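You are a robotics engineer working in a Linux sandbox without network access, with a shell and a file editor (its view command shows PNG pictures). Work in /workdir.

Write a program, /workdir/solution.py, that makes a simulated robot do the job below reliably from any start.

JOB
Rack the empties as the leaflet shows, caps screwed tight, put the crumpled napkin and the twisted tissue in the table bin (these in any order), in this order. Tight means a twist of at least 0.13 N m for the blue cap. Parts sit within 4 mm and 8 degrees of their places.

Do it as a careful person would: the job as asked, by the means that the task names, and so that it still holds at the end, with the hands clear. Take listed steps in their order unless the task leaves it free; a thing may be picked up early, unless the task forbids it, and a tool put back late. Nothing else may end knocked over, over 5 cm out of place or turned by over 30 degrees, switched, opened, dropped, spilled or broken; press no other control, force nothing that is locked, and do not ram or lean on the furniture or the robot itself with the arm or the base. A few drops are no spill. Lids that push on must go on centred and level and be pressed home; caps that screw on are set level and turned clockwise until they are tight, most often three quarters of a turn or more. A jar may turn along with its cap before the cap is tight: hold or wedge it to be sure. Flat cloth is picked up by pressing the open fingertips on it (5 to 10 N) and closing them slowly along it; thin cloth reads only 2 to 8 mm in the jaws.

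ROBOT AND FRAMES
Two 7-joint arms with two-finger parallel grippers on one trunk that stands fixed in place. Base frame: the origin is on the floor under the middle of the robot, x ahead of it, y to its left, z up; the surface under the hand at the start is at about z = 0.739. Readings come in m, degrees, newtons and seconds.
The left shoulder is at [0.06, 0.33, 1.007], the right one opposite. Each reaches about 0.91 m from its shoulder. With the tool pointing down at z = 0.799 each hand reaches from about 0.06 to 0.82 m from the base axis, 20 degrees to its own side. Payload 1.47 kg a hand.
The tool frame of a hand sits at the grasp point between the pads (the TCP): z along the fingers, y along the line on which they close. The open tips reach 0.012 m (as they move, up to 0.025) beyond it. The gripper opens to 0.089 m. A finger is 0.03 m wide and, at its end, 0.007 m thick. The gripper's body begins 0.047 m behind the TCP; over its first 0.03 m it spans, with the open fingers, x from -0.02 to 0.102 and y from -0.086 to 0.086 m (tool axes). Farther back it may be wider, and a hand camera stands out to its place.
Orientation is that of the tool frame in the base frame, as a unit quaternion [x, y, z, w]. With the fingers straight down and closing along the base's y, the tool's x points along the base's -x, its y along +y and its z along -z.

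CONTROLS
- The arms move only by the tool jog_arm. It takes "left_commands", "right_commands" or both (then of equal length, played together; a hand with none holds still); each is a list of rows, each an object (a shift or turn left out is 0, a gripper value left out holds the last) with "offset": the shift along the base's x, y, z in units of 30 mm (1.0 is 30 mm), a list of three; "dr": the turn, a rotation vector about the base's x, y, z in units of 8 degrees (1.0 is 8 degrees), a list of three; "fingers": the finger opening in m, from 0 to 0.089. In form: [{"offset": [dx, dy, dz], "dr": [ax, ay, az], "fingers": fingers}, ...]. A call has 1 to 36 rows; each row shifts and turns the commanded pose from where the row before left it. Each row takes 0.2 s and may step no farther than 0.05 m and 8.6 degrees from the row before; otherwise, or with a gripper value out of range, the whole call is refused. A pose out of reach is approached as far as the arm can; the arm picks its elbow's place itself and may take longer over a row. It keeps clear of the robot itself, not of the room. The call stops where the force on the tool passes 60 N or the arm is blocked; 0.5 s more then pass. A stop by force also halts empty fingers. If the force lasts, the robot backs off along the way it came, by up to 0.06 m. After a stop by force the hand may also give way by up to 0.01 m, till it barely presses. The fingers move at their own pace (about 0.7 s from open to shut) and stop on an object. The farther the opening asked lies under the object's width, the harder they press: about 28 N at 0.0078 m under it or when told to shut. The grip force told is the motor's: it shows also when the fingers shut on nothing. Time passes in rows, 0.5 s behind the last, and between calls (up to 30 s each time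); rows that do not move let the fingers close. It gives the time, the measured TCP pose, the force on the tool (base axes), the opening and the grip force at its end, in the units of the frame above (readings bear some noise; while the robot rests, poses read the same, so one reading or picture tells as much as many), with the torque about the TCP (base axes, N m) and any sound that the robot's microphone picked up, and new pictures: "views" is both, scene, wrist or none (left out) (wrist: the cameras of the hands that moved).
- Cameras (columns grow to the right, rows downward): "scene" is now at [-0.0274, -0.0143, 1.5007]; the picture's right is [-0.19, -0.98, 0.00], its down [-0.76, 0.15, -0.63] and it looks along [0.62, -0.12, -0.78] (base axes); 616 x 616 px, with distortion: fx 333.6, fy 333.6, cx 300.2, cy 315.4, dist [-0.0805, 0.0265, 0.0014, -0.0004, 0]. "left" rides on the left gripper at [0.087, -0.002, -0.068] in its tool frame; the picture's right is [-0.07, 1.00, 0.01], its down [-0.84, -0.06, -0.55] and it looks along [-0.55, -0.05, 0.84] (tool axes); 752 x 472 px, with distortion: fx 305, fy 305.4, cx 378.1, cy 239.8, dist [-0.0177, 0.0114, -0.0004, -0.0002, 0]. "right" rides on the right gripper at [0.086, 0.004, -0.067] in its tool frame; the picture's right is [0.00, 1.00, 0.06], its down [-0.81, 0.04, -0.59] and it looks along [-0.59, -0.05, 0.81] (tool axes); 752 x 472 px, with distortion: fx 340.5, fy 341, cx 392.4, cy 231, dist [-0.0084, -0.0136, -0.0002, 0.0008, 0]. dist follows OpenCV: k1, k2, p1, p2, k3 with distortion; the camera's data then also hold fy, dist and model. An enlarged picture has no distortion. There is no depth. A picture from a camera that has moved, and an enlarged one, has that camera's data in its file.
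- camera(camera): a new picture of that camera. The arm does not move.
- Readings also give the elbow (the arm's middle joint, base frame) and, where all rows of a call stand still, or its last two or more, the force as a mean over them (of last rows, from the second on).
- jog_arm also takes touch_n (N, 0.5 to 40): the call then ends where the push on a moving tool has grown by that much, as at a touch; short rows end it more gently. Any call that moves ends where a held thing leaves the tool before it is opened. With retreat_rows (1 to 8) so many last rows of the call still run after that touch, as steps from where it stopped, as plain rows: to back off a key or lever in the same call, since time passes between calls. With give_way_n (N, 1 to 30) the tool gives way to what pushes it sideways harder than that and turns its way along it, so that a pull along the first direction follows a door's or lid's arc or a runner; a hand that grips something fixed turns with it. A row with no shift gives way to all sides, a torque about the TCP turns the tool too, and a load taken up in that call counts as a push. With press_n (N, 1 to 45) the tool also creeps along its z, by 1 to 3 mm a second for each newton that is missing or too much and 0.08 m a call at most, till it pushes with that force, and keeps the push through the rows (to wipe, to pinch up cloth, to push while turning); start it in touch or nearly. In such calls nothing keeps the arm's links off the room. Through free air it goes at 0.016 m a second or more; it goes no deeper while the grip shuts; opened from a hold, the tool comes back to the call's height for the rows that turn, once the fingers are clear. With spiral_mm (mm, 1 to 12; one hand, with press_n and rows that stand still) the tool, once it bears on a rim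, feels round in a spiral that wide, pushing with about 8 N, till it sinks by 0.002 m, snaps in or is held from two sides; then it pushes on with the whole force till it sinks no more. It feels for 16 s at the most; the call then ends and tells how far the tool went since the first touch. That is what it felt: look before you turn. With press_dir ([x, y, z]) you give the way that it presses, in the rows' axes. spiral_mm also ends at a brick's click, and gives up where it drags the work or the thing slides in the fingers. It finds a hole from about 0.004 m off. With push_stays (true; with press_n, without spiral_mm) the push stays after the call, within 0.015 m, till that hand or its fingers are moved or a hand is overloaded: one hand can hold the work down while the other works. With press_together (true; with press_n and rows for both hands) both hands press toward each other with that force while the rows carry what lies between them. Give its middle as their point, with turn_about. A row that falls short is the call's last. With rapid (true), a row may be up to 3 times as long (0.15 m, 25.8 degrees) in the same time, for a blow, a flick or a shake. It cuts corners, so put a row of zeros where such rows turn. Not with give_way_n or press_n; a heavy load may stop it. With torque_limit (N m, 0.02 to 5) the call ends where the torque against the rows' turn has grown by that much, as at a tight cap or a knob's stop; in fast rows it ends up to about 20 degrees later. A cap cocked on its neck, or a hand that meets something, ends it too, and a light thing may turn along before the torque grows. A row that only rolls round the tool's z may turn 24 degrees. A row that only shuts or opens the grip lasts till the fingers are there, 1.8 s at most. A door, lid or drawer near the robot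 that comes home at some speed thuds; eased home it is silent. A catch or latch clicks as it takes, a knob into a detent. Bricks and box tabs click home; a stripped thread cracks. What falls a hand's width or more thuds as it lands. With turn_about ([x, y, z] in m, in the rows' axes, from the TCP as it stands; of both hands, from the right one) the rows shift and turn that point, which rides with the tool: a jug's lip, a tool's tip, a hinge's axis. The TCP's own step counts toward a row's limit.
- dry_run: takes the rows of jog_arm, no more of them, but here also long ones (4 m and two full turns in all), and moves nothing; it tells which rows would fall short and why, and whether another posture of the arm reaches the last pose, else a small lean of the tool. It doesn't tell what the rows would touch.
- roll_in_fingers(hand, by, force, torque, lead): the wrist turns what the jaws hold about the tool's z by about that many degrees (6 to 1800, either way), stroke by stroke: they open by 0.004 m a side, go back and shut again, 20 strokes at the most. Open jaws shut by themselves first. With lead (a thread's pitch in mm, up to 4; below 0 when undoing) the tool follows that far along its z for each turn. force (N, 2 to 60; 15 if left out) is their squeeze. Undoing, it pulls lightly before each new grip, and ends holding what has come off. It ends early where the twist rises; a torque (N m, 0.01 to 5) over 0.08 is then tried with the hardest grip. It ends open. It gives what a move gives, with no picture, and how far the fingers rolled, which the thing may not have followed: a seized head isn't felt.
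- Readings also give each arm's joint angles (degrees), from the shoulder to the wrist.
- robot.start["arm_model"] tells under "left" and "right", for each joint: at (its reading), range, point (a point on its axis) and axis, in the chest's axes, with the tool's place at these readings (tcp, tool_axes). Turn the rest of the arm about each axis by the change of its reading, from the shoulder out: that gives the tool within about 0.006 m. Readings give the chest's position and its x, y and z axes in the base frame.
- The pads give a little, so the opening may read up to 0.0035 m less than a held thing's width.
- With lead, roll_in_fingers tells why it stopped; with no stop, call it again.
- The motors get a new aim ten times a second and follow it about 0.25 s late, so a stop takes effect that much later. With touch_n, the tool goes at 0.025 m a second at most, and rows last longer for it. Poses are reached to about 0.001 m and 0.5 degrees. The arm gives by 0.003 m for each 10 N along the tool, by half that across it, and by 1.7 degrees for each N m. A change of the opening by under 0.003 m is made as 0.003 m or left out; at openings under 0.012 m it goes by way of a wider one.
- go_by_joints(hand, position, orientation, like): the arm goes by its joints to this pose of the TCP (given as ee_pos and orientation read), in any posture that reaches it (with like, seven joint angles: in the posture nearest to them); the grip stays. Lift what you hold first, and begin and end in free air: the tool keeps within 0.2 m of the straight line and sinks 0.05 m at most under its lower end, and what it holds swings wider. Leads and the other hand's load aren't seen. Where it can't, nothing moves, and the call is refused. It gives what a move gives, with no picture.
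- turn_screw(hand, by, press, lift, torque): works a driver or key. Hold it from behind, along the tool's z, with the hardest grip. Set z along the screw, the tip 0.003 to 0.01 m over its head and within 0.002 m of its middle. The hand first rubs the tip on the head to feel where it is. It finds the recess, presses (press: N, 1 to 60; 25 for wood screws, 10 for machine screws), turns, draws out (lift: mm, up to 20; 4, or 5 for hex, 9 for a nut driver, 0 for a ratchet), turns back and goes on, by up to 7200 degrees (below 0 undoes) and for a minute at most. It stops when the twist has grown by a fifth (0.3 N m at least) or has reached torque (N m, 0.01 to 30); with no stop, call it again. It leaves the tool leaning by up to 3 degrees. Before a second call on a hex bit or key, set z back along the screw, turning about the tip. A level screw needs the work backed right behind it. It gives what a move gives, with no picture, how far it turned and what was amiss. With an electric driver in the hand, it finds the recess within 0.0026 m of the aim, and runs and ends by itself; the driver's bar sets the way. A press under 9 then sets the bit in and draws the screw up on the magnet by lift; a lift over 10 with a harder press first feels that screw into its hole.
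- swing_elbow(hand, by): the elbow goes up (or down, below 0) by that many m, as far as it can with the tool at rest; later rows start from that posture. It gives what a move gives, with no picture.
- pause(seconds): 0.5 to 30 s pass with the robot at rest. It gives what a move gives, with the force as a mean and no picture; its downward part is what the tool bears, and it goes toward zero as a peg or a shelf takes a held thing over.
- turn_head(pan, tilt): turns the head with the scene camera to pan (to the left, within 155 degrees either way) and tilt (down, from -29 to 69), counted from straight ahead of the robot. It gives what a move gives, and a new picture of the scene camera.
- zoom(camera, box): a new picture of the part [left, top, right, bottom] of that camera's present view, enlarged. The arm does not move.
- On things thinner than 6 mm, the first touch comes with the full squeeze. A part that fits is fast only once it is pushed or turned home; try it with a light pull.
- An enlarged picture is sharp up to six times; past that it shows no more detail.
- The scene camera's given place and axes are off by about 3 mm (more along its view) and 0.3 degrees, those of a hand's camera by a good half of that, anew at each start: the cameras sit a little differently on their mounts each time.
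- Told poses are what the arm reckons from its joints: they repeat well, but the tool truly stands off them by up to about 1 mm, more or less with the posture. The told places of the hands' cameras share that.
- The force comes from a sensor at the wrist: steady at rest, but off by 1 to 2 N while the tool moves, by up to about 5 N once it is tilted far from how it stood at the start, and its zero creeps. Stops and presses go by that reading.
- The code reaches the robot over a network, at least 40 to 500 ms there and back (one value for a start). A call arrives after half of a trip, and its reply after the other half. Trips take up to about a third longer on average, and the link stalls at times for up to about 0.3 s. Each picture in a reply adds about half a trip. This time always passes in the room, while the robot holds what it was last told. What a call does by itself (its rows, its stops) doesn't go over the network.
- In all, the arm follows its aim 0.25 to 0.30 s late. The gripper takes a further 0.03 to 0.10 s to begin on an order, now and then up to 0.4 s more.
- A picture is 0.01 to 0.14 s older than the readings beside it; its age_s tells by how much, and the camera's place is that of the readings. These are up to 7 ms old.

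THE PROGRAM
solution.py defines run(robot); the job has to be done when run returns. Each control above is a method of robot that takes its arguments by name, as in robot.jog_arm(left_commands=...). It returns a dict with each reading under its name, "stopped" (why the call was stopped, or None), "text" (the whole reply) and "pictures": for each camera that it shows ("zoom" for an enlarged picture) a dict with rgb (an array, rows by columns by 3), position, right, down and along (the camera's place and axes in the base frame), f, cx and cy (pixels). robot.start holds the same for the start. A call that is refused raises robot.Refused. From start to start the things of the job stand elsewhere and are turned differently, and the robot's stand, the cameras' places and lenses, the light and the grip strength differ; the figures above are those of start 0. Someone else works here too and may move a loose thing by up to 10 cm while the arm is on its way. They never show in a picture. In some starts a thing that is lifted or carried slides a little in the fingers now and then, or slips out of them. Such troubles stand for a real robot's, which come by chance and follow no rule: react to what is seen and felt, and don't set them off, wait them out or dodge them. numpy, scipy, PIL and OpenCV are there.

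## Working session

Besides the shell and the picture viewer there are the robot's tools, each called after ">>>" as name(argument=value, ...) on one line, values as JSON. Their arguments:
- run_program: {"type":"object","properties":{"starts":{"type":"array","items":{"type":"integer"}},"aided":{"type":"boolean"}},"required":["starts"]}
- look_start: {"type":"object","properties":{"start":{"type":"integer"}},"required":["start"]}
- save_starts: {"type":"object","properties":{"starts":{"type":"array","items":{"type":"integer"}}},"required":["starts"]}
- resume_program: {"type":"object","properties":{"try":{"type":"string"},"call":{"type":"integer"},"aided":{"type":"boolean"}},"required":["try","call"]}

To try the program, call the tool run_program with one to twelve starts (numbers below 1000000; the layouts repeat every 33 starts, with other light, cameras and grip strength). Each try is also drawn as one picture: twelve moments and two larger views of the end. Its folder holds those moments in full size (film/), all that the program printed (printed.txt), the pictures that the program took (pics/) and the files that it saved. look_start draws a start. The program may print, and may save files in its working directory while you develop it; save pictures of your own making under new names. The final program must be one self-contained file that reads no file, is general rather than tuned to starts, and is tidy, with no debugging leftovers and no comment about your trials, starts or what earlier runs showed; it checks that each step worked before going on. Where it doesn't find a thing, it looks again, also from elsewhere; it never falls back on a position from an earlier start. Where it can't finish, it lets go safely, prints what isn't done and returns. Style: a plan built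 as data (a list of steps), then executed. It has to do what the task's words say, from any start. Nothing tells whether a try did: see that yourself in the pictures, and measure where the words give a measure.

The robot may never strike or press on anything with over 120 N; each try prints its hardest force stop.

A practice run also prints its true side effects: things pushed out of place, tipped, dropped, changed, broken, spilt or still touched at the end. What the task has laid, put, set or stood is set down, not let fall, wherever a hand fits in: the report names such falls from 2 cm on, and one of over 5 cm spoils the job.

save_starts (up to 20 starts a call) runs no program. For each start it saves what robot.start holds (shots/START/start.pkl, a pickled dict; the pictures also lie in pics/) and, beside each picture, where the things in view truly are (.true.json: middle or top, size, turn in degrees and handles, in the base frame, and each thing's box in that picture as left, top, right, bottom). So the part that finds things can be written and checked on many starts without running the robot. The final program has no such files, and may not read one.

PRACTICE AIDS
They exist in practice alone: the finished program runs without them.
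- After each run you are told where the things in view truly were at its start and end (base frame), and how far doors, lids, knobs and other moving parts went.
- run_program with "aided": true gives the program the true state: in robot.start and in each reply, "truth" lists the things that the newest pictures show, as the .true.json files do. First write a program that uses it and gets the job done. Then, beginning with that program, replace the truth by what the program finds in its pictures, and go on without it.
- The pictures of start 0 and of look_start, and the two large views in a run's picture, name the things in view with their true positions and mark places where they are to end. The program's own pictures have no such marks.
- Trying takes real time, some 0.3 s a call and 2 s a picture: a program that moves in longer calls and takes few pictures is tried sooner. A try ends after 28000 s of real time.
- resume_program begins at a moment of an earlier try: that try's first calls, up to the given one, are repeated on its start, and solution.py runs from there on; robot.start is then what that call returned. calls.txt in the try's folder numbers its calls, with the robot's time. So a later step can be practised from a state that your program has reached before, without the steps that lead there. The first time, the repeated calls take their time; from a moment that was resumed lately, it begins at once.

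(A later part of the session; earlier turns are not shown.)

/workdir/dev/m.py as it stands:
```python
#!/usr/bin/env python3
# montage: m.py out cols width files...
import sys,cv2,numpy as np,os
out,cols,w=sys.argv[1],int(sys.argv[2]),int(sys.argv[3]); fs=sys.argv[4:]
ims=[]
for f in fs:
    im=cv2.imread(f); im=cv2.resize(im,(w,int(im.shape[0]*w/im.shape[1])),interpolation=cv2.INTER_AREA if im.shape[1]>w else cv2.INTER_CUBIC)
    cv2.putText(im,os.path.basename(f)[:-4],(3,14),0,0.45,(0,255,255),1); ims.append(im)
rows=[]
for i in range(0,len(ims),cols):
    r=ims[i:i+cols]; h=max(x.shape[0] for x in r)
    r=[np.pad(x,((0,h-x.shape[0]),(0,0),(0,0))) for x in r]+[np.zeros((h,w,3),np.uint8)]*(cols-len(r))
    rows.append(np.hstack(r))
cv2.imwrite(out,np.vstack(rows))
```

```bash
cd /workdir && cat src/30_plan.py src/40_arms.py
```

```text
# ---------------------------------------------------------------------------------------------
# Choosing grasps and routes
# ---------------------------------------------------------------------------------------------

FAR = 0.03          # clearances beyond this do not matter
TIGHT = 0.003       # the least clearance for a slow, straight approach


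@dataclass(eq=False)
class Limb:
    """A stretch of the arm that is at rest."""
    start: np.ndarray
    end: np.ndarray
    radius: float

    def skin(self):
        ball = self.radius * unit(np.array([d for d in product((-1, 0, 1), repeat=3) if any(d)]))
        return np.vstack([self.start + ball, self.end + ball])

    def distance(self, points):
        run = self.end - self.start
        nearest = self.start + np.clip((points - self.start) @ run / (run @ run), 0, 1)[..., None] * run
        return np.linalg.norm(points - nearest, axis=-1) - self.radius


def nearest_body(points, bodies, far=FAR):
    """The least distance from these bodies over the last axis of points."""
    least = np.full(points.shape[:-1], far)
    for body in bodies:
        skin = body.skin()
        near = np.all((points > skin.min(0) - far) & (points < skin.max(0) + far), axis=-1)
        least[near] = np.minimum(least[near], body.distance(points[near]))
    return least.min(-1)


@dataclass
class Space:
    """The room that one arm moves in."""
    side: str
    table: Table
    bodies: list

    def clearance(self, poses, opening, load=None, between_fingers=None):
        """How clear hand, forearm and load keep in each pose; below zero where the arm does not reach it."""
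        able, _, elbow, wrist = posture(self.side, poses)
        fingers, rest = (to_base(poses[able], cloud) for cloud in hand_points(round(opening * 1000)))
        forearm = elbow[able][:, None] + np.linspace(0.3, 1, 6)[:, None] * (wrist - elbow)[able][:, None]
        if load is not None:
            fingers = np.concatenate([fingers, to_base(poses[able], load.skin())], axis=1)
        hand, floor = np.concatenate([fingers, rest], axis=1), self.table.centre[2]
        clear = np.full(len(poses), -1.0)
        clear[able] = np.min([
            nearest_body(hand, self.bodies),
            nearest_body(rest, [between_fingers] if between_fingers else []) + 0.004,
            nearest_body(forearm, self.bodies, 0.1) - 0.07,
            np.minimum(self.table.distance(hand).min(-1), self.table.distance(forearm).min(-1) - 0.07),
            np.minimum(rest[..., 2].min(-1) - 0.004, fingers[..., 2].min(-1) + 0.015) - floor], axis=0)
        return clear

    def windings(self, poses):
        """These poses with their yaw counted in each way that the last joint might allow."""
        poses = np.vstack([poses + [0, 0, 0, turn, 0] for turn in (-360, 0, 360)])
        return poses[np.abs(poses[:, 3] - angle_of(poses[:, :3] - SHOULDER[self.side])) < 200]

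    def best_pose(self, poses, opening, rise, between_fingers=None):
        """The pose that is best come down on from this far above, and its merit."""
        poses = self.windings(poses)
        column = poses[:, None] + np.linspace(0, rise, 4)[:, None] * [0, 0, 1, 0, 0]
        able = posture(self.side, column)[0].all(-1)
        if not able.any():
            return None, -np.inf
        poses, column = poses[able], column[able].reshape(-1, 5)
        clear = self.clearance(column, opening, None, between_fingers).reshape(-1, 4).min(-1)
        merit = np.interp(clear, [TIGHT, 0.008, 0.02], [-6, -2, 0]) - (posture(self.side, poses)[1] / 140) ** 2
        best = np.argmax(np.where(clear >= TIGHT, merit, -np.inf))
        return (poses[best], merit[best]) if clear[best] >= TIGHT else (None, -np.inf)

    def route(self, start, goal, opening, load=None):
        """The corners of a short, clear way between two poses. A load keeps its tilt where the goal does."""
        shoulder, nodes = SHOULDER[self.side], [start, goal]
        tilts = {start[4], goal[4]} | (set() if load else {0.0})
        for end, yaw, tilt, most, height in product((start, goal), (start[3], goal[3]), tilts, (1.0, 0.56, 0.44),
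                                                    (0.0, 0.14, 0.22, 0.30, 0.38)):
            away = end[:2] - shoulder[:2]
            place = shoulder[:2] + away * min(1.0, most / np.hypot(*away))
            nodes.append([*place, max(end[2], self.table.centre[2] + height), yaw, tilt])
        nodes = np.array(nodes)
        nodes = nodes[np.union1d([0, 1], np.unique(nodes.round(3), axis=0, return_index=True)[1])]
        clear = self.clearance(nodes, opening, load)
        ends, nodes = clear[:2], nodes[(clear > 0.015) | (np.arange(len(nodes)) < 2)]

        def passable(a, b):
            poses = between(a, b, 0.012, 6.0)
            away = np.linalg.norm((poses[:, None] - nodes[:2]) * [1, 1, 1, 0.001, 0.001], axis=-1)
            needed = np.minimum(0.015, (np.where(ends > -1, ends, -1 - 0.1) + 0.15 * away - 0.002).min(-1))
            needed = np.where(away.min(-1) > 0.1, 0.015, needed)
            return all((self.clearance(poses[k::3], opening, load) >= needed[k::3]).all() for k in range(3))

        cost = np.linalg.norm((nodes[:, None] - nodes) * [1, 1, 1, 0.002, 0.002], axis=-1) + 0.05
        passed = set()
        for _ in range(400):
            before, path = dijkstra(cost, indices=1, return_predecessors=True)[1], [0]
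            while path[-1] > 1 or path == [0]:
                path.append(before[path[-1]])
            if path[-1] != 1:
                break
            for leg in set(zip(path, path[1:])) - passed:
                if not passable(*nodes[list(leg)]):
                    cost[leg] = cost[leg[::-1]] = np.inf
                    break
                passed.add(leg)
            else:
                return nodes[path[1:]]
        raise Setback("there is no clear way for the arm")


def pose_with(load, foot, yaws, tilt):
    """The poses that bring a load's foot to a point, one for each yaw."""
    yaws = np.atleast_1d(yaws)
    return np.column_stack([foot - tool_axes(yaws, tilt) @ load.foot, yaws, np.full(len(yaws), tilt)])


def carried(load, pose):
    """A load, which is given in the tool frame, in the base frame."""
    axes = tool_axes(*pose[3:])
    return replace(load, foot=pose[:3] + axes @ load.foot, axis=axes @ load.axis)


def as_load(thing, pose):
    axes = tool_axes(*pose[3:])
    return replace(thing, foot=(thing.foot - pose[:3]) @ axes, axis=thing.axis @ axes)


def upright_tilt(load):
    """The tool's tilt at which a load stands upright."""
    return np.degrees(np.arctan2(load.axis[0], -load.axis[2]))


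@dataclass
class Grasp:
    """A way to hold a thing: where it then is in the tool frame, and the poses that take it so."""
    load: Thing
    poses: np.ndarray
    width: float
    rise: float         # from this far above, the fingers are clear of the thing
    merit: float

    @property
    def opening(self):
        return min(self.width + (0.030 if self.load.kind.name == "paper" else 0.018), 0.088)


ALL_ROUND = np.arange(-180.0, 180.0, 10.0)


def grasp_of(thing, tilt):
    """The grasp that holds a thing upright, or a paper level, when the tool has this tilt."""
    t = np.radians(tilt)
    up = np.array([np.sin(t), 0, -np.cos(t)])
    x = -0.012 * np.sin(t)
    lowest = 0.0025 + (0.016 - abs(x)) * abs(np.sin(t))
    merit = -(tilt / 30) ** 2 * (1 if tilt > 0 else 3)
    width = 2 * thing.profile[1].max()
    if thing.kind.name == "paper":
        under = replace(thing, foot=np.array([0, 0, fingertip(0.015)]) - (0.002 + 0.016 * abs(np.sin(t))) * up)
        poses = pose_with(under, thing.middle - 0.015 * UP, angle_of(thing.axis) + np.array([0, 180]), tilt)
        return Grasp(as_load(thing, poses[0]), poses, width, 0.06, merit)
    if thing.upright:
        level = max(thing.height - thing.kind.bite, lowest)
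        width = 2 * thing.radius(np.linspace(level, thing.height)).max()
        load = replace(thing, foot=np.array([x, 0, fingertip(width)]) - level * up, axis=up)
        return Grasp(load, pose_with(load, thing.foot, ALL_ROUND, tilt), width, thing.height - level + 0.035, merit)
    load = replace(thing, foot=np.array([0, 0, 0.008]) - 0.58 * thing.height * up, axis=up)
    yaw, lean = (angle_of(thing.axis), tilt - 90) if tilt > 0 else (angle_of(thing.axis) + 180, tilt + 90)
    return Grasp(load, pose_with(load, thing.foot, yaw, lean), width, 0.08, -((abs(tilt) - 55) / 30) ** 2)


def grasps_of(thing):
    lying = not thing.upright and thing.kind.name != "paper"
    tilts = (-75, -65, -55, -45, 55, 65, 75) if lying else (0, 8, 16, 24, 32, 40, 48, 56, -10, -20, -30)
    return [grasp_of(thing, float(tilt)) for tilt in tilts]


@dataclass
class Transfer:
    """How one hand takes a thing and where it lets go of it."""
    side: str
    thing: Thing
    grasp: Grasp
    pick: np.ndarray
    place: np.ndarray
    merit: float


def best_transfer(spaces, thing, landing):
    """The best way to take a thing and bring it to a landing, which rates each space and grasp."""
    best = None
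    for space, grasp in product(spaces, grasps_of(thing)):
        if best and grasp.merit < best.merit:
            continue
        space = replace(space, bodies=[body for body in space.bodies if body is not thing])
        pick, taking = space.best_pose(grasp.poses, grasp.opening, grasp.rise, thing)
        place, leaving = landing(space, grasp) if pick is not None else (None, 0)
        if place is not None and (best is None or grasp.merit + taking + leaving > best.merit):
            best = Transfer(space.side, thing, grasp, pick, place, grasp.merit + taking + leaving)
    return best


def standing_at(foot, rise):
    """The landing that stands a thing on a point, coming down from this far above."""
    def landing(space, grasp):
        poses = pose_with(grasp.load, foot, ALL_ROUND, upright_tilt(grasp.load))
        stood = replace(grasp.load, foot=foot, axis=UP)
        return space.best_pose(poses, grasp.width + 0.008, max(rise, grasp.rise - 0.015), stood)
    return landing


def inside(bin_):
    """The landing that lowers a paper into the bin as far as the hand fits."""
    def landing(space, grasp):
        for depth in (0.050, 0.040, 0.030, 0.020, 0.005):
            poses = np.array([[*bin_.at(bin_.height - depth), yaw, tilt]
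                              for yaw in ALL_ROUND[::2] for tilt in (0, 15, 30, 45)])
            poses[:, :3] -= 0.015 * tool_axes(poses[:, 3], poses[:, 4])[..., 2] * [1, 1, 0]
            pose, merit = space.best_pose(poses, PAPER_RELEASE, depth + 0.05)
            if pose is not None:
                return pose, merit / 3 + 100 * (depth - 0.05)
        return None, -np.inf
    return landing


PAPER_RELEASE = 0.040


def free_spots(world, thing, goal):
    """Points of the table with room round them, those on the way from a thing to its goal first."""
    spots = world.table.grid(0.025)[3:-3, 3:-3].reshape(-1, 3)
    others = [body for body in world.bodies() if body is not thing]
    room = nearest_body(spots[:, None] + np.array([0.01, 0.03, 0.12])[:, None] * UP, others, 0.11)
    reach = np.sort([np.linalg.norm((spots - shoulder)[:, :2], axis=1) for shoulder in SHOULDER.values()], axis=0)
    detour = np.linalg.norm(spots - thing.middle, axis=1) + np.linalg.norm(spots - goal, axis=1)
    merit = np.where((room > 0.05) & (reach[0] < 0.66) & (reach[0] > 0.36),
                     10 * room - 0.5 * detour - 2 * np.maximum(reach[1] - 0.66, 0), -np.inf)
    while np.isfinite(merit.max()):
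        spot = spots[np.argmax(merit)]
        merit[np.linalg.norm(spots - spot, axis=1) < 0.06] = -np.inf
        yield spot


# ---------------------------------------------------------------------------------------------
# The arms
# ---------------------------------------------------------------------------------------------

PARK = {"left": np.array([0.36, 0.30, 1.31, 0.0, 42.0]), "right": np.array([0.36, -0.30, 1.31, 0.0, 42.0])}


class Link:
    """The robot and its latest readings."""

    def __init__(self, robot):
        self.robot = robot
        self.readings = dict(robot.start)

    def call(self, control, **arguments):
        reply = getattr(self.robot, control)(**arguments)
        self.readings.update(reply)
        return reply


class Arm:
    def __init__(self, link, side):
        self.link = link
        self.side = side

    def read(self, name):
        return np.array(self.link.readings[f"{self.side}_{name}"])

    @property
    def axes(self):
        return Rotation.from_quat(self.read("orientation")).as_matrix()

    @property
    def pose(self):
        """The measured pose, its yaw counted on from the last joint so that it never wraps."""
        place, axes = self.read("ee_pos"), self.axes
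        roll = self.read("joint angles")[6] * (1 if self.side == "left" else -1)
        guess = angle_of(place - SHOULDER[self.side]) + roll
        yaw = guess + wrap(angle_of(axes[:, 1]) + 90.0 - guess)
        return np.array([*place, yaw, np.degrees(np.arctan2(axes[2, 0], axes[:, 0] @ bearing(yaw)))])

    def parts(self, camera):
        """Points that outline each part of the arm that this camera may have in view."""
        place, axes = self.read("ee_pos"), self.axes
        hand = [place + corners_of(part) @ axes.T for part in hand_parts(self.read("grip_width"))]
        if camera == self.side:
            return hand[:4]
        shoulder = SHOULDER[self.side]
        joints = [shoulder - 0.27 * UP, shoulder, self.read("elbow"), place - 0.27 * axes[:, 2]]
        ball = 0.085 * unit(np.array([d for d in product((-1, 0, 1), repeat=3) if any(d)]))
        return hand + [np.vstack([a + ball, b + ball]) for a, b in zip(joints, joints[1:])]

    def rows(self, path, step, turn):
        here, axes, rows = self.pose, self.axes, []
        for corner in path:
            for pose in between(here, corner, step, turn):
                following = tool_axes(*pose[3:])
                spin = Rotation.from_matrix(following @ axes.T).as_rotvec(degrees=True)
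                rows.append({"offset": ((pose[:3] - here[:3]) / 0.03).tolist(), "dr": (spin / 8.0).tolist()})
                here, axes = pose, following
        return rows

    def jog(self, rows, **options):
        for first in range(0, len(rows), 36):
            reply = self.link.call("jog_arm", **{f"{self.side}_commands": rows[first:first + 36]}, **options)
            if reply["stopped"]:
                return reply["stopped"]
        return None

    def move(self, path, step=0.03, turn=7.5, **options):
        return self.jog(self.rows(path, step, turn), **options)
```

```bash
cd /workdir && cat solution.py dev/t_plan.py dev/vis.py dev/data.py dev/core.py dev/all.sh dev/last; cat dev/lib0.py; ls runs
```

```text
import sys, pickle; sys.path.insert(0,'/workdir/dev')
from core import load_src
import lib0
from lib0 import print
import numpy as np
S=load_src()
def run(robot):
    link=S.Link(robot); arms={h:S.Arm(link,h) for h in S.SIDES}
    rec={'views':[],'truth':[]}
    def both(paths):
        rows={h:arms[h].rows(paths[h],0.04,8) for h in arms}; n=max(map(len,rows.values()))
        for i in range(0,n,36):
            r=link.call('jog_arm',**{h+'_commands':(rows[h]+[{}]*n)[i:min(n,i+36)] for h in arms})
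        for h in arms: print(h,r['clock'],r[h+'_joint angles'],r[h+'_ee_pos'],r[h+'_elbow'],r['stopped'])
    paths={}
    for h,a in arms.items():
        p=a.pose; up=p.copy(); up[2]=1.14
        y=0.3 if h=='left' else -0.3
        paths[h]=[up,np.array([0.40,y,1.18,0,0]),np.array([0.40,y,1.30,0,45])]
    both(paths)
    def shot(cam,box=None):
        r=link.call('camera',camera=cam) if box is None else link.call('zoom',camera=cam,box=box)
        p=r['pictures'][cam if box is None else 'zoom']; rec['views'].append((cam,box,p)); rec['truth'].append(r.get('truth'))
        return S.View(cam,p)
    v=shot('scene'); t=S.find_table(v,0.739); print(t)
    for h in arms:
        away=t.point(-0.2,0.45 if h=='left' else -0.45)-S.SHOULDER[h]; az=S.angle_of(away); d=np.hypot(*away[:2])
        p=S.SHOULDER[h]+0.35*S.bearing(az)
        paths[h]=[np.array([p[0],p[1],1.30,az,27+np.degrees(np.arctan2(d-0.35,0.68))])]
    both(paths)
    for h in arms:
        r=link.call('swing_elbow',hand=h,by=0.2); print(h,r['clock'],r[h+'_joint angles'],r[h+'_elbow'])
    def tile(v,w0,w1):
        pts=t.point([-1,-1,.6,.6],[w0,w1,w0,w1]); pts=np.vstack([pts,pts[2:]+[0,0,0.12]])
        shot(v.camera,v.box_round(pts))
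    v=shot('scene')
    for w in ((-1,-.3),(-.35,.35),(.3,1)): tile(v,*w)
    for h,ws in (('left',((-.25,.9),)),('right',((-.9,.25),))):
        v=shot(h)
        for w in ws: tile(v,*w)
    rec['readings']={k:v for k,v in link.readings.items() if k!='pictures'}
    rec['start_truth']=robot.start.get('truth')
    pickle.dump(rec,open('survey.pkl','wb'))
from vis import *
import pickle,os
from dataclasses import replace
def world(L):
    f=f'/workdir/out/w{L}.pkl'
    if not os.path.exists(f):
        r=data.load(L); C,V=views(r); t=S.find_table(V[0],0.739); full=[V[0],V[4],V[6]]
        t.centre=t.centre+(t.half[1]-.645)*S.bearing(t.yaw+90); t.half[1]=.645
        for v in full: v.camera.wood=S.wood_tint(v,t.grid(0.02))
        c,q=S.find_fixture(full,S.Caddy,t.grid(0.01).reshape(-1,3),t.yaw+np.arange(-75,76,7.5),[1.0])
        c=S.align_cameras([V[2],V[5],V[7]],c,[.02,.02,.01,8,.06],[.012,.006,.003,.002]); t.centre[2]=c.place[2]
        for v in V: v.cover([c])
        le,ql=S.find_fixture(full,S.Leaflet,t.grid(0.015).reshape(-1,3),t.yaw+np.arange(-30,31,5),[.94,1,1.06])
        w=S.World(t,c,le); G=t.grid(0.004)[5:-5,5:-5].reshape(-1,3); G=G[np.minimum(*[np.linalg.norm((G-sh)[:,:2],axis=1) for sh in S.SHOULDER.values()])<0.96]
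        for name,lying in (('bin',0),('cup',0),('can',0),('bottle',1),('paper',0),('paper',0),('bottle',0),('cap',0),('cap',0),('glass',0),('glass',0)):
            for v in V: v.cover(w.bodies())
            th,q=S.find_paper(V[1:],t.grid(0.003),0.003) if name=='paper' else S.find_thing(V[1:],S.KINDS[name],1.0 if name=='bin' else c.scale,G,lying)
            if name=='bin': w.bin=th
            else: w.loose.append(th)
        pickle.dump(w,open(f,'wb'))
    w=pickle.load(open(f,'rb'))
    for t in w.loose+[w.bin]: t.kind=S.KINDS[t.kind.name]
    return w
if __name__=='__main__':
  for L in map(int,sys.argv[1:]):
    w=world(L); t0=time.time(); out=f'{L:2d}'
    spaces=lambda:[S.Space(h,w.table,w.bodies()) for h in S.SIDES]
    def show(tr):
        sp=S.Space(tr.side,w.table,[b for b in w.bodies() if b is not tr.thing])
        try: n=len(sp.route(S.shifted(tr.pick,tr.grasp.rise*S.UP),S.shifted(tr.place,(0.09 if tr.thing.kind.name=='paper' else 0.05)*S.UP),tr.grasp.width,tr.grasp.load))
        except S.Setback: n='NOROUTE'
        return f'{tr.side[0]}{tr.place[4]:.0f}/{tr.merit:.0f}' + ('' if n!='NOROUTE' else n)
    for kind,hole in (('bottle','back left'),('bottle','back middle'),('cap','back left'),('cap','back middle'),('can','back right'),('glass','front left'),('glass','front middle'),('cup','front right'),('paper',0),('paper',0)):
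        foot=w.bin.foot if kind=='paper' else w.cap_on(hole).foot if kind=='cap' else w.caddy.hole(hole)
        landing=S.inside(w.bin) if kind=='paper' else S.standing_at(foot,0.05)
        out+=f' {kind[:3]}:'
        cands=[t for t in w.loose if t.kind.name==kind]
        trs=[tr for t in cands if t.upright or kind=='paper' for tr in [S.best_transfer(spaces(),t,landing)] if tr]
        tr=max(trs,key=lambda t:t.merit,default=None)
        if tr is None:
            for th in cands:
                for k,spot in zip(range(10),S.free_spots(w,th,foot)):
                    a=S.best_transfer(spaces(),th,S.standing_at(spot,0.04))
                    if not a: continue
                    old=th.foot,th.axis
                    txt=show(a)
                    th.foot,th.axis=(spot,S.UP) if kind!='paper' else (spot+th.foot-th.middle+.015*S.UP,th.axis)
                    tr=S.best_transfer(spaces(),th,landing)
                    if tr: out+=txt+f'>{k or ""}'; break
                    th.foot,th.axis=old
                if tr: break
        if tr is None: out+='FAIL'; w.loose.remove(cands[0])
        else: out+=show(tr); w.loose.remove(tr.thing)
        if kind=='cap': w.capped.append(hole)
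        elif kind!='paper': w.racked[hole]=S.KINDS[kind]
    print(out,round(time.time()-t0),flush=True)
import sys; sys.path.insert(0,'/workdir/dev')
import data,cv2,numpy as np,time
from scipy.spatial.transform import Rotation
from core import load_src
S=load_src()
np.set_printoptions(precision=4,suppress=True,linewidth=200)
def draw(v,bodies,gam=0.75):
    im=(255*(np.clip(np.exp(v.log)-6,0,255)/255)**gam).astype(np.uint8)[:,:,::-1].copy()
    for b in bodies:
        if getattr(b,'kind',None) is not None and not b.kind.rings:
            cv2.polylines(im,[cv2.convexHull(v.project(b.skin()).astype(np.int32))],True,(0,255,0),1); continue
        pts,d,f=b.outline(v.origin); px=v.project(pts)
        for p in px[f]:
            if 0<=p[0]<v.size[0] and 0<=p[1]<v.size[1]: im[int(p[1]+.5)%v.size[1],int(p[0]+.5)%v.size[0]]=(0,255,0)
    return im
def cams():
    return {'scene':S.Camera(np.array([.003,.003,.005,.005,.005,.005])),'left':S.Camera(np.array([.0017,.0017,.003,.003,.003,.003])),'right':S.Camera(np.array([.0017,.0017,.003,.003,.003,.003]))}
def views(r):
    C=cams(); out=[]
    link=type('L',(),{})(); link.readings=r['readings']
    arms={h:S.Arm(link,h) for h in S.SIDES}
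    for c,b,p in r['views'][1:]:
        parts=[q for a in arms.values() for q in a.parts(c)]
        out.append(S.View(C[c],p,parts))
    return C,out
import glob,pickle,numpy as np
def surveys():
    out={}
    for f in glob.glob('/workdir/runs/01[345]_*/survey.pkl'):
        k=int(f.split('start')[1].split('/')[0]); out[k%33]=(k,f)
    return dict(sorted(out.items()))
def load(layout):
    k,f=surveys()[layout]; rec=pickle.load(open(f,'rb'))
    import json
    T=[]
    lists=[t for t in rec['truth'] if t]+[rec['start_truth'] or []]+[json.load(open(g))['things'] for g in glob.glob(f'/workdir/shots/{layout}/pics/*.true.json')]
    for l in lists:
        for t in l:
            if 'centre' not in t: continue
            if not any(u['name']==t['name'] and np.hypot(u['centre'][0]-t['centre'][0],u['centre'][1]-t['centre'][1])<0.01 for u in T): T.append(t)
    rec['T']=T; rec['start']=k
    cap=[t for t in T if 'cap' in t['name']][0]; rec['z']=np.mean([t['foot_top_z'][0] for t in T if t['name'] in('blue cap','drained can','used tumbler','paper cup')])
    rec['s']=np.mean([t['size'][2]/h for t in T for n,h in(('drained bottle',0.172),('drained can',0.134)) if t['name']==n])
    return rec
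import glob
def load_src(upto='99'):
    ns={'__name__':'solution'}
    import sys,types
    m=types.ModuleType('solution'); sys.modules['solution']=m
    for f in sorted(glob.glob('/workdir/src/*.py')):
        if f.split('/')[-1][:2]<=upto: exec(compile(open(f).read(),f,'exec'),m.__dict__)
    return m
#!/bin/bash
cd /workdir/dev; export OMP_NUM_THREADS=1 OPENBLAS_NUM_THREADS=1
python3 $1 0 1 2 3 4 5 6 7 8 9 > /tmp/a 2>&1 & python3 $1 10 11 12 13 14 15 16 17 18 19 > /tmp/b 2>&1; wait; cat /tmp/a /tmp/b
#!/bin/bash
d=$(ls -d /workdir/runs/* | tail -1); echo $d; cut -c1-${1:-230} $d/log.txt | grep -v '^     model\|^     stopped in row'
import numpy as np, pickle
from scipy.spatial.transform import Rotation as Rot
def pose(r,h):
    return np.array(r[h+'_ee_pos']), Rot.from_quat(r[h+'_orientation']).as_matrix()
def tool(yaw, tilt=0):
    """yaw: direction of the camera side (tool x); tilt>0 raises the camera side"""
    return (Rot.from_euler('z',yaw,degrees=True)*Rot.from_euler('y',-tilt,degrees=True)*Rot.from_euler('x',180,degrees=True)).as_matrix()
def rows_to(r,h,p,R=None,step=0.03,rstep=7,fingers=None,rv=None):
    p0,R0=pose(r,h)
    d=np.array(p)-p0
    if rv is None: rv=np.zeros(3) if R is None else Rot.from_matrix(R@R0.T).as_rotvec(degrees=True)
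    n=int(max(1,np.ceil(np.linalg.norm(d)/step),np.ceil(np.linalg.norm(rv)/rstep)))
    row={'offset':(d/n/0.03).tolist(),'dr':(np.array(rv)/n/8).tolist()}
    if fingers is not None: row['fingers']=fingers
    return [dict(row) for _ in range(n)]
class B:
    def __init__(s,robot):
        s.robot=robot; s.r=robot.start; s.pics={}
    def go(s,h,p,R=None,step=0.03,rstep=7,fingers=None,rv=None,**kw):
        rows=rows_to(s.r,h,p,R,step,rstep,fingers,rv)
        for i in range(0,len(rows),36):
            s.r=s.robot.jog_arm(**{h+'_commands':rows[i:i+36]},**kw)
            if s.r['stopped']: break
        s.show(h,p)
        return s.r
    def rel(s,h,d,**kw):
        return s.go(h,pose(s.r,h)[0]+np.array(d),**kw)
    def grip(s,h,w):
        s.r=s.robot.jog_arm(**{h+'_commands':[{'fingers':w}]}); s.show(h); return s.r
    def show(s,h,p=None):
        r=s.r
        print(h[0],r['clock'],r[h+'_ee_pos'],'err',None if p is None else np.round((np.array(r[h+'_ee_pos'])-p)*1000,1),'F',r[h+'_ft_force'],'T',r[h+'_torque'],'w',r[h+'_grip_width'],r[h+'_finger_force'],'q',np.round(r[h+'_joint angles']).astype(int).tolist(),r['stopped'] or '')
        extra=[l for l in r['text'].split('\n') if not l.startswith(('left_','right_','clock','chest','head'))]
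        if extra: print('    ',' | '.join(extra))
    def zoom_at(s,cam,P,size,pic=None):
        pic=pic or s.robot.camera(camera=cam)['pictures'][cam]
        u,v=proj(pic,np.array(P,float)); d=(np.array(P)-pic['position'])@pic['along']
        H,W=pic['rgb'].shape[:2]
        h=size*pic['f']/d/2; w=h*W/H
        return s.robot.zoom(camera=cam,box=[int(max(0,u-w)),int(max(0,v-h)),int(min(W,u+w)),int(min(H,v+h))])['pictures']['zoom']
def proj(pic,P):
    d=np.asarray(P,float)-np.array(pic['position'])
    z=d@np.array(pic['along']); x=d@np.array(pic['right'])/z; y=d@np.array(pic['down'])/z
    if 'dist' in pic:
        k1,k2,p1,p2,k3=pic['dist']; r2=x*x+y*y; k=1+k1*r2+k2*r2*r2+k3*r2**3
        x,y=x*k+2*p1*x*y+p2*(r2+2*x*x), y*k+p1*(r2+2*y*y)+2*p2*x*y
    return np.stack([pic['f']*x+pic['cx'],pic.get('fy',pic['f'])*y+pic['cy']],-1)
def back(pic,uv,z):
    import cv2
    uv=np.asarray(uv,float).reshape(-1,1,2)
    K=np.array([[pic['f'],0,pic['cx']],[0,pic.get('fy',pic['f']),pic['cy']],[0,0,1]])
    n=cv2.undistortPoints(uv,K,np.array(pic.get('dist',[0,0,0,0,0]),float)).reshape(-1,2)
    d=n[:,:1]*np.array(pic['right'])+n[:,1:]*np.array(pic['down'])+np.array(pic['along'])
    o=np.array(pic['position'])
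    return o+d*((z-o[2])/d[:,2])[:,None]
def load(path):
    import json,cv2
    p=json.load(open(path+'.json')); p['rgb']=cv2.imread(path+'.png')[:,:,::-1].copy()
    for k in ('position','right','down','along'): p[k]=np.array(p[k])
    return p

SH={'left':np.array([0.06,0.33,1.007]),'right':np.array([0.06,-0.33,1.007])}
def ik(h,p,R):
    S=SH[h]; z=R[:,2]; p=np.array(p,float)
    f=p-S; f[2]=0; f/=np.linalg.norm(f)
    L1,L2=0.2977,0.3512
    for _ in range(12):
        n=f-z*(f@z); n/=np.linalg.norm(n)
        W=p-0.247*z-0.076*n; d=W-S; az=np.arctan2(d[1],d[0]); r=np.hypot(d[0],d[1]); D=np.linalg.norm(d); Dc=min(D,L1+L2-1e-4)
        a=np.arctan2(r,d[2]); a1=a-np.arccos((L1**2+Dc**2-L2**2)/(2*L1*Dc)); a2=a+np.arccos((L2**2+Dc**2-L1**2)/(2*L2*Dc))
        fa=a2+np.radians(12.75); e=np.array([np.cos(az),np.sin(az),0]); f=e*np.sin(fa)+np.array([0,0,np.cos(fa)])
    j2=np.degrees(a1)-10.16; j4=np.degrees(fa)-j2; j6=np.degrees(np.arccos(f@z))
    a4=np.array([-e[1],e[0],0]); a6=np.cross(f,z); j5=np.degrees(np.arctan2(np.cross(a4,a6)@f,a4@a6))
    j7=np.degrees(np.arctan2(np.cross(n,R[:,0])@z,n@R[:,0]))
    m=1 if h=='right' else -1
    return np.array([m*np.degrees(az),j2,0,j4,m*j5,j6,m*j7]),D
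def yt(R):
    yaw=np.degrees(np.arctan2(R[0,1],-R[1,1])); x=R[:,0]
    return yaw,np.degrees(np.arctan2(x[2],x[0]*np.cos(np.radians(yaw))+x[1]*np.sin(np.radians(yaw))))
def mv(s,h,p,yaw=None,tilt=None,step=0.03,rstep=7,fingers=None,quiet=False,**kw):
    p0,R0=pose(s.r,h); y0,t0=yt(R0); p=np.array(p,float)
    yaw=y0 if yaw is None else yaw; tilt=t0 if tilt is None else tilt
    q,D=ik(h,p,tool(yaw,tilt)); m=-1 if h=='right' else 1
    dy=(yaw-y0+180)%360-180; dy+=360*round((m*(q[6]-s.r[h+'_joint angles'][6])-dy)/360)
    n=int(max(1,np.ceil(np.linalg.norm(p-p0)/step),np.ceil(np.hypot(dy,tilt-t0)/rstep)))
    rows=[];Rp=R0
    for i in range(1,n+1):
        R=tool(y0+dy*i/n,t0+(tilt-t0)*i/n)
        row={'offset':((p-p0)/n/0.03).tolist(),'dr':(Rot.from_matrix(R@Rp.T).as_rotvec(degrees=True)/8).tolist()}; Rp=R
        if fingers is not None: row['fingers']=fingers
        rows.append(row)
    for i in range(0,n,36):
        s.r=s.robot.jog_arm(**{h+'_commands':rows[i:i+36]},**kw)
        if s.r['stopped']: break
    if not quiet: s.show(h,p); 
    if not quiet and np.abs(q-s.r[h+'_joint angles']).max()>12: print('     model',np.round(q).astype(int).tolist(),round(D,3))
    return s.r
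B.mv=mv
def show(s,h,p=None):
    r=s.r
    print(h[0],r['clock'],r[h+'_ee_pos'],'' if p is None else np.round((np.array(r[h+'_ee_pos'])-p)*1000,1),'F',r[h+'_ft_force'],'T',r[h+'_torque'],'w',r[h+'_grip_width'],r[h+'_finger_force'],'q',np.round(r[h+'_joint angles']).astype(int).tolist(),r['stopped'] or '')
    extra=[l for l in r['text'].split('\n') if not l.startswith(('left_','right_','clock','chest','head')) and 'joints allow' not in l]
    if extra: print('    ',' | '.join(extra))
B.show=show
def tr(r,*names):
    for t in r.get('truth',[]):
        if any(n in t['name'] for n in names): print('      truth',t['name'],t.get('centre'),t.get('yaw'),t.get('tilt'),t.get('foot_top_z'))
import builtins
_log=open('log.txt','a') if __import__('os').path.exists('.link') else None
def print(*a,**k):
    builtins.print(*a,**k,file=_log,flush=True)
def near(r,name,xy,d=0.04):
    c=[t for t in r.get('truth',[]) if name in t['name'] and 'centre' in t and np.hypot(t['centre'][0]-xy[0],t['centre'][1]-xy[1])<d]
    return (c[0]['centre'],c[0].get('yaw'),c[0].get('tilt')) if c else None
002_start0
003_start0
004_start0
005_start0
006_start0
007_start0
008_start0
009_start0
010_start0
011_start0
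011_start13
013_start13
013_start42
014_start2
014_start33
014_start34
014_start36
014_start38
014_start39
014_start41
014_start43
014_start45
014_start7
014_start70
014_start77
015_start16
015_start47
015_start48
015_start50
015_start52
015_start84
```

View /workdir/start0/pics/000_scene.png

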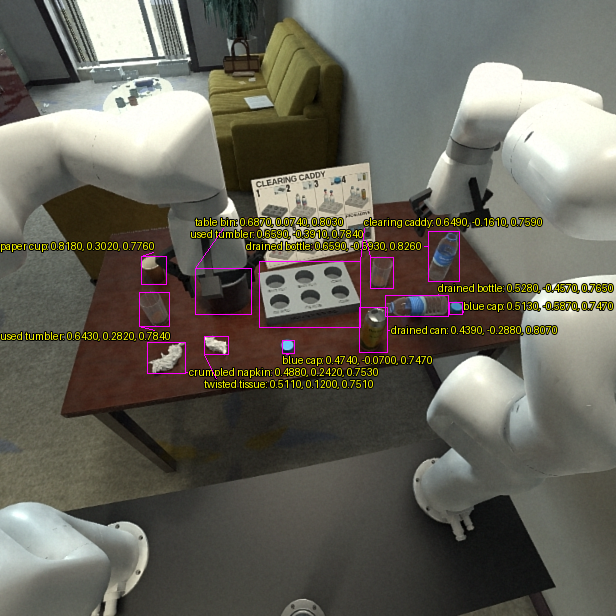

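```bash
cd /workdir && ls out | head -80; for r in 002 003 004 005 006 007 008 009 010; do echo == $r; ls runs/${r}_start0/pics | tr '\n' ' '; echo; done; cut -c1-260 runs/006_start0/log.txt | tail -50
```

```text
a.png
b.png
c0.png
c13.png
m0.png
m10.png
t0.png
t1.png
t10.png
t11.png
t12.png
t13.png
t14.png
t15.png
t16.png
t17.png
t18.png
t19.png
t2.png
t3.png
t4.png
t5.png
t6.png
t7.png
t8.png
t9.png
w0.pkl
w1.pkl
w10.pkl
w11.pkl
w12.pkl
w13.pkl
w14.pkl
w15.pkl
w16.pkl
w17.pkl
w18.pkl
w19.pkl
w2.pkl
w3.pkl
w4.pkl
w5.pkl
w6.pkl
w7.pkl
w8.pkl
w9.pkl
== 002
000_left.json 000_left.png 000_right.json 000_right.png 000_scene.json 000_scene.png 001_zoom.json 001_zoom.png 002_zoom.json 002_zoom.png 003_zoom.json 003_zoom.png 004_zoom.json 004_zoom.png 005_zoom.json 005_zoom.png 006_zoom.json 006_zoom.png 
== 003
000_left.json 000_left.png 000_right.json 000_right.png 000_scene.json 000_scene.png 004_scene.json 004_scene.png 005_left.json 005_left.png 006_right.json 006_right.png 007_zoom.json 007_zoom.png 008_zoom.json 008_zoom.png 009_zoom.json 009_zoom.png 010_zoom.json 010_zoom.png 011_zoom.json 011_zoom.png 012_zoom.json 012_zoom.png 013_zoom.json 013_zoom.png 014_zoom.json 014_zoom.png 015_zoom.json 015_zoom.png 016_zoom.json 016_zoom.png 017_zoom.json 017_zoom.png 018_zoom.json 018_zoom.png 
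== 004
000_left.json 000_left.png 000_right.json 000_right.png 000_scene.json 000_scene.png 005_scene.json 005_scene.png 007_zoom.json 007_zoom.png 011_zoom.json 011_zoom.png 013_zoom.json 013_zoom.png 015_zoom.json 015_zoom.png 017_zoom.json 017_zoom.png 
== 005
000_left.json 000_left.png 000_right.json 000_right.png 000_scene.json 000_scene.png 004_right.json 004_right.png 007_right.json 007_right.png 008_right.json 008_right.png 008_scene.json 008_scene.png 010_right.json 010_right.png 010_scene.json 010_scene.png 011_right.json 011_right.png 011_scene.json 011_scene.png 012_right.json 012_right.png 012_scene.json 012_scene.png 013_right.json 013_right.png 013_scene.json 013_scene.png 015_right.json 015_right.png 017_right.json 017_right.png 021_right.json 021_right.png 022_right.json 022_right.png 
== 006
000_left.json 000_left.png 000_right.json 000_right.png 000_scene.json 000_scene.png 004_right.json 004_right.png 008_right.json 008_right.png 009_right.json 009_right.png 009_scene.json 009_scene.png 011_right.json 011_right.png 011_scene.json 011_scene.png 013_right.json 013_right.png 015_right.json 015_right.png 019_right.json 019_right.png 021_right.json 021_right.png 
== 007
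024_right.json 024_right.png 028_right.json 028_right.png 032_right.json 032_right.png 035_right.json 035_right.png 039_right.json 039_right.png 043_right.json 043_right.png 
== 008

== 009
081_right.json 081_right.png 085_right.json 085_right.png 091_right.json 091_right.png 091_scene.json 091_scene.png 098_right.json 098_right.png 098_scene.json 098_scene.png 099_right.json 099_right.png 099_scene.json 099_scene.png 100_right.json 100_right.png 100_scene.json 100_scene.png 101_right.json 101_right.png 101_scene.json 101_scene.png 102_right.json 102_right.png 102_scene.json 102_scene.png 103_right.json 103_right.png 103_scene.json 103_scene.png 
== 010
000_left.json 000_left.png 000_right.json 000_right.png 000_scene.json 000_scene.png 007_left.json 007_left.png 013_left.json 013_left.png 016_left.json 016_left.png 020_left.json 020_left.png 023_left.json 023_left.png 029_left.json 029_left.png 033_left.json 033_left.png 037_left.json 037_left.png 040_left.json 040_left.png 049_left.json 049_left.png 049_scene.json 049_scene.png 050_left.json 050_left.png 051_left.json 051_left.png 051_scene.json 051_scene.png 053_left.json 053_left.png 056_left.json 056_left.png 064_left.json 064_left.png 064_scene.json 064_scene.png 065_left.json 065_left.png 066_left.json 066_left.png 066_scene.json 066_scene.png 068_left.json 068_left.png ls: cannot access 'runs/008_start0/pics': No such file or directory
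cut: runs/006_start0/log.txt: No such file or directory
```

```bash
cd /workdir && dev/m.py out/a.png 2 700 runs/002_start0/pics/00[1-4]_zoom.png; ls runs/009_start0 runs/008_start0 runs/007_start0; cut -c1-260 runs/007_start0/log.txt | tail -50;  cut -c1-260 runs/008_start0/log.txt | tail -70
```

```text
runs/007_start0:
calls.txt
film
film.png
pics
printed.txt
solution.py

runs/008_start0:
calls.txt
film
film.png
log.txt
printed.txt
solution.py

runs/009_start0:
calls.txt
film
film.png
log.txt
pics
printed.txt
solution.py
r 68.0 [0.6958, -0.1608, 0.9356]  F [0.0, 0.1, 0.2] T [-0.01, -0.01, 0.0] w 0.0447 0.2 q [15, 40, 0, 65, 0, 75, 175] 
r 77.2 [0.6951, -0.1608, 0.9314] [-0.7  0.  -4.7] F [0.1, 0.2, 0.2] T [-0.02, 0.02, 0.0] w 0.0447 0.1 q [-10, 49, 45, 63, -33, 80, -90] 
     model [15, 41, 0, 64, 0, 75, -105] 0.608
r 78.4 [0.6952, -0.1605, 0.9323]  F [0.0, 0.0, 0.2] T [0.01, 0.01, 0.0] w 0.0328 27.6 q [-10, 48, 45, 63, -33, 80, -90] 
r 79.8 [0.6954, -0.1598, 0.9317]  F [-0.5, -0.5, 5.0] T [-0.05, 0.16, 0.01] w 0.0328 28.1 q [-8, 48, 42, 63, -30, 79, -71] 
     5 ([0.695, -0.16, 0.832], -104.0, 0) ([0.695, -0.16, 0.916], 136.0, 0) ([0.649, -0.161, 0.759], -89.0, 0)
r 81.2 [0.6956, -0.1598, 0.9315]  F [-0.4, 0.2, 4.0] T [0.05, 0.1, 0.02] w 0.0328 28.2 q [-7, 46, 38, 63, -27, 79, -53] 
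     5 ([0.695, -0.16, 0.832], -105.0, 0) ([0.695, -0.16, 0.915], 116.0, 0) ([0.649, -0.161, 0.759], -89.0, 0)
r 82.6 [0.6957, -0.1599, 0.9314]  F [-0.6, -0.1, 5.4] T [0.02, 0.13, 0.02] w 0.0328 27.7 q [-5, 45, 34, 64, -24, 78, -34] 
     5 ([0.696, -0.16, 0.832], -105.0, 0) ([0.695, -0.16, 0.915], 96.0, 0) ([0.649, -0.161, 0.759], -89.0, 0)
r 84.0 [0.6953, -0.1596, 0.9312]  F [-0.1, 0.0, 4.8] T [0.05, 0.06, 0.01] w 0.0328 27.9 q [-3, 44, 31, 64, -21, 77, -15] 
     5 ([0.695, -0.16, 0.832], -106.0, 0) ([0.695, -0.159, 0.915], 76.0, 0) ([0.649, -0.161, 0.759], -89.0, 0)
r 85.4 [0.6957, -0.1595, 0.9309]  F [-0.3, 0.0, 5.0] T [0.03, 0.1, 0.01] w 0.0328 27.8 q [-1, 43, 27, 65, -18, 76, 4] 
     5 ([0.695, -0.16, 0.832], -107.0, 0) ([0.695, -0.159, 0.915], 56.0, 0) ([0.649, -0.161, 0.759], -89.0, 0)
r 86.8 [0.696, -0.1597, 0.9308]  F [-0.5, 0.4, 4.3] T [0.12, 0.04, 0.02] w 0.0328 27.4 q [1, 43, 23, 65, -16, 75, 22] 
     5 ([0.696, -0.16, 0.832], -108.0, 0) ([0.696, -0.159, 0.915], 36.0, 0) ([0.649, -0.161, 0.759], -89.0, 0)
r 88.2 [0.6959, -0.1597, 0.9307]  F [0.1, 0.4, 4.1] T [0.1, 0.01, 0.02] w 0.0328 28.7 q [3, 42, 20, 65, -13, 75, 42] 
     5 ([0.695, -0.16, 0.832], -108.0, 0) ([0.695, -0.159, 0.915], 16.0, 0) ([0.649, -0.161, 0.759], -89.0, 0)
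r 89.6 [0.6968, -0.1594, 0.9308]  F [-0.6, -0.5, 10.1] T [-0.02, 0.09, 0.02] w 0.0328 27.9 q [6, 42, 16, 64, -11, 75, 60] 
     10 ([0.696, -0.16, 0.832], -109.0, 0) ([0.697, -0.159, 0.914], -4.0, 0) ([0.649, -0.161, 0.759], -89.0, 0)
r 91.0 [0.6967, -0.1596, 0.9306]  F [-0.9, -0.2, 10.2] T [-0.05, 0.08, 0.06] w 0.0328 27.6 q [8, 41, 12, 65, -8, 74, 79] 
     10 ([0.696, -0.159, 0.832], -112.0, 0) ([0.697, -0.159, 0.914], -24.0, 0) ([0.649, -0.161, 0.759], -89.0, 0)
r 93.1 [0.6966, -0.1595, 0.9308]  F [-0.7, -0.4, 1.2] T [-0.07, 0.15, 0.0] w 0.0328 27.7 q [10, 41, 9, 65, -6, 74, 94] stopped in row 4 (right hand): the torque grew by the amount asked; the commanded pose is now the measured one
     stopped in row 4 (right hand): the torque grew by the amount asked; the commanded pose is now the measured one
     20 ([0.696, -0.159, 0.832], -119.0, 0) ([0.697, -0.159, 0.914], -40.0, 0) ([0.649, -0.161, 0.759], -89.0, 0)
r 94.2 [0.6971, -0.1587, 0.9306]  F [-1.2, -0.4, 2.0] T [-0.02, 0.21, -0.01] w 0.0328 27.8 q [11, 41, 8, 64, -5, 74, 99] stopped in row 3 (right hand): the torque grew by the amount asked; the commanded pose is now the measured one
     stopped in row 3 (right hand): the torque grew by the amount asked; the commanded pose is now the measured one
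     20 ([0.696, -0.158, 0.832], -125.0, 1) ([0.697, -0.158, 0.914], -46.0, 0) ([0.649, -0.161, 0.759], -89.0, 0)
r 95.3 [0.6962, -0.1577, 0.9305]  F [-0.3, -0.4, 1.1] T [-0.12, 0.07, -0.01] w 0.0328 27.9 q [11, 41, 6, 64, -4, 75, 104] stopped in row 3 (right hand): the torque grew by the amount asked; the commanded pose is now the measured one
     stopped in row 3 (right hand): the torque grew by the amount asked; the commanded pose is now the measured one
     30 ([0.695, -0.158, 0.832], -130.0, 1) ([0.696, -0.158, 0.915], -51.0, 1) ([0.649, -0.161, 0.759], -89.0, 0)
r 96.3 [0.6964, -0.1578, 0.9305]  F [-0.6, -0.5, 1.9] T [-0.11, 0.11, -0.01] w 0.0328 28.0 q [12, 41, 5, 64, -4, 75, 108] stopped in row 3 (right hand): the torque grew by the amount asked; the commanded pose is now the measured one
     stopped in row 3 (right hand): the torque grew by the amount asked; the commanded pose is now the measured one
     30 ([0.695, -0.158, 0.832], -134.0, 1) ([0.696, -0.158, 0.915], -55.0, 1) ([0.649, -0.161, 0.759], -89.0, 0)cut: runs/007_start0/log.txt: No such file or directory
```

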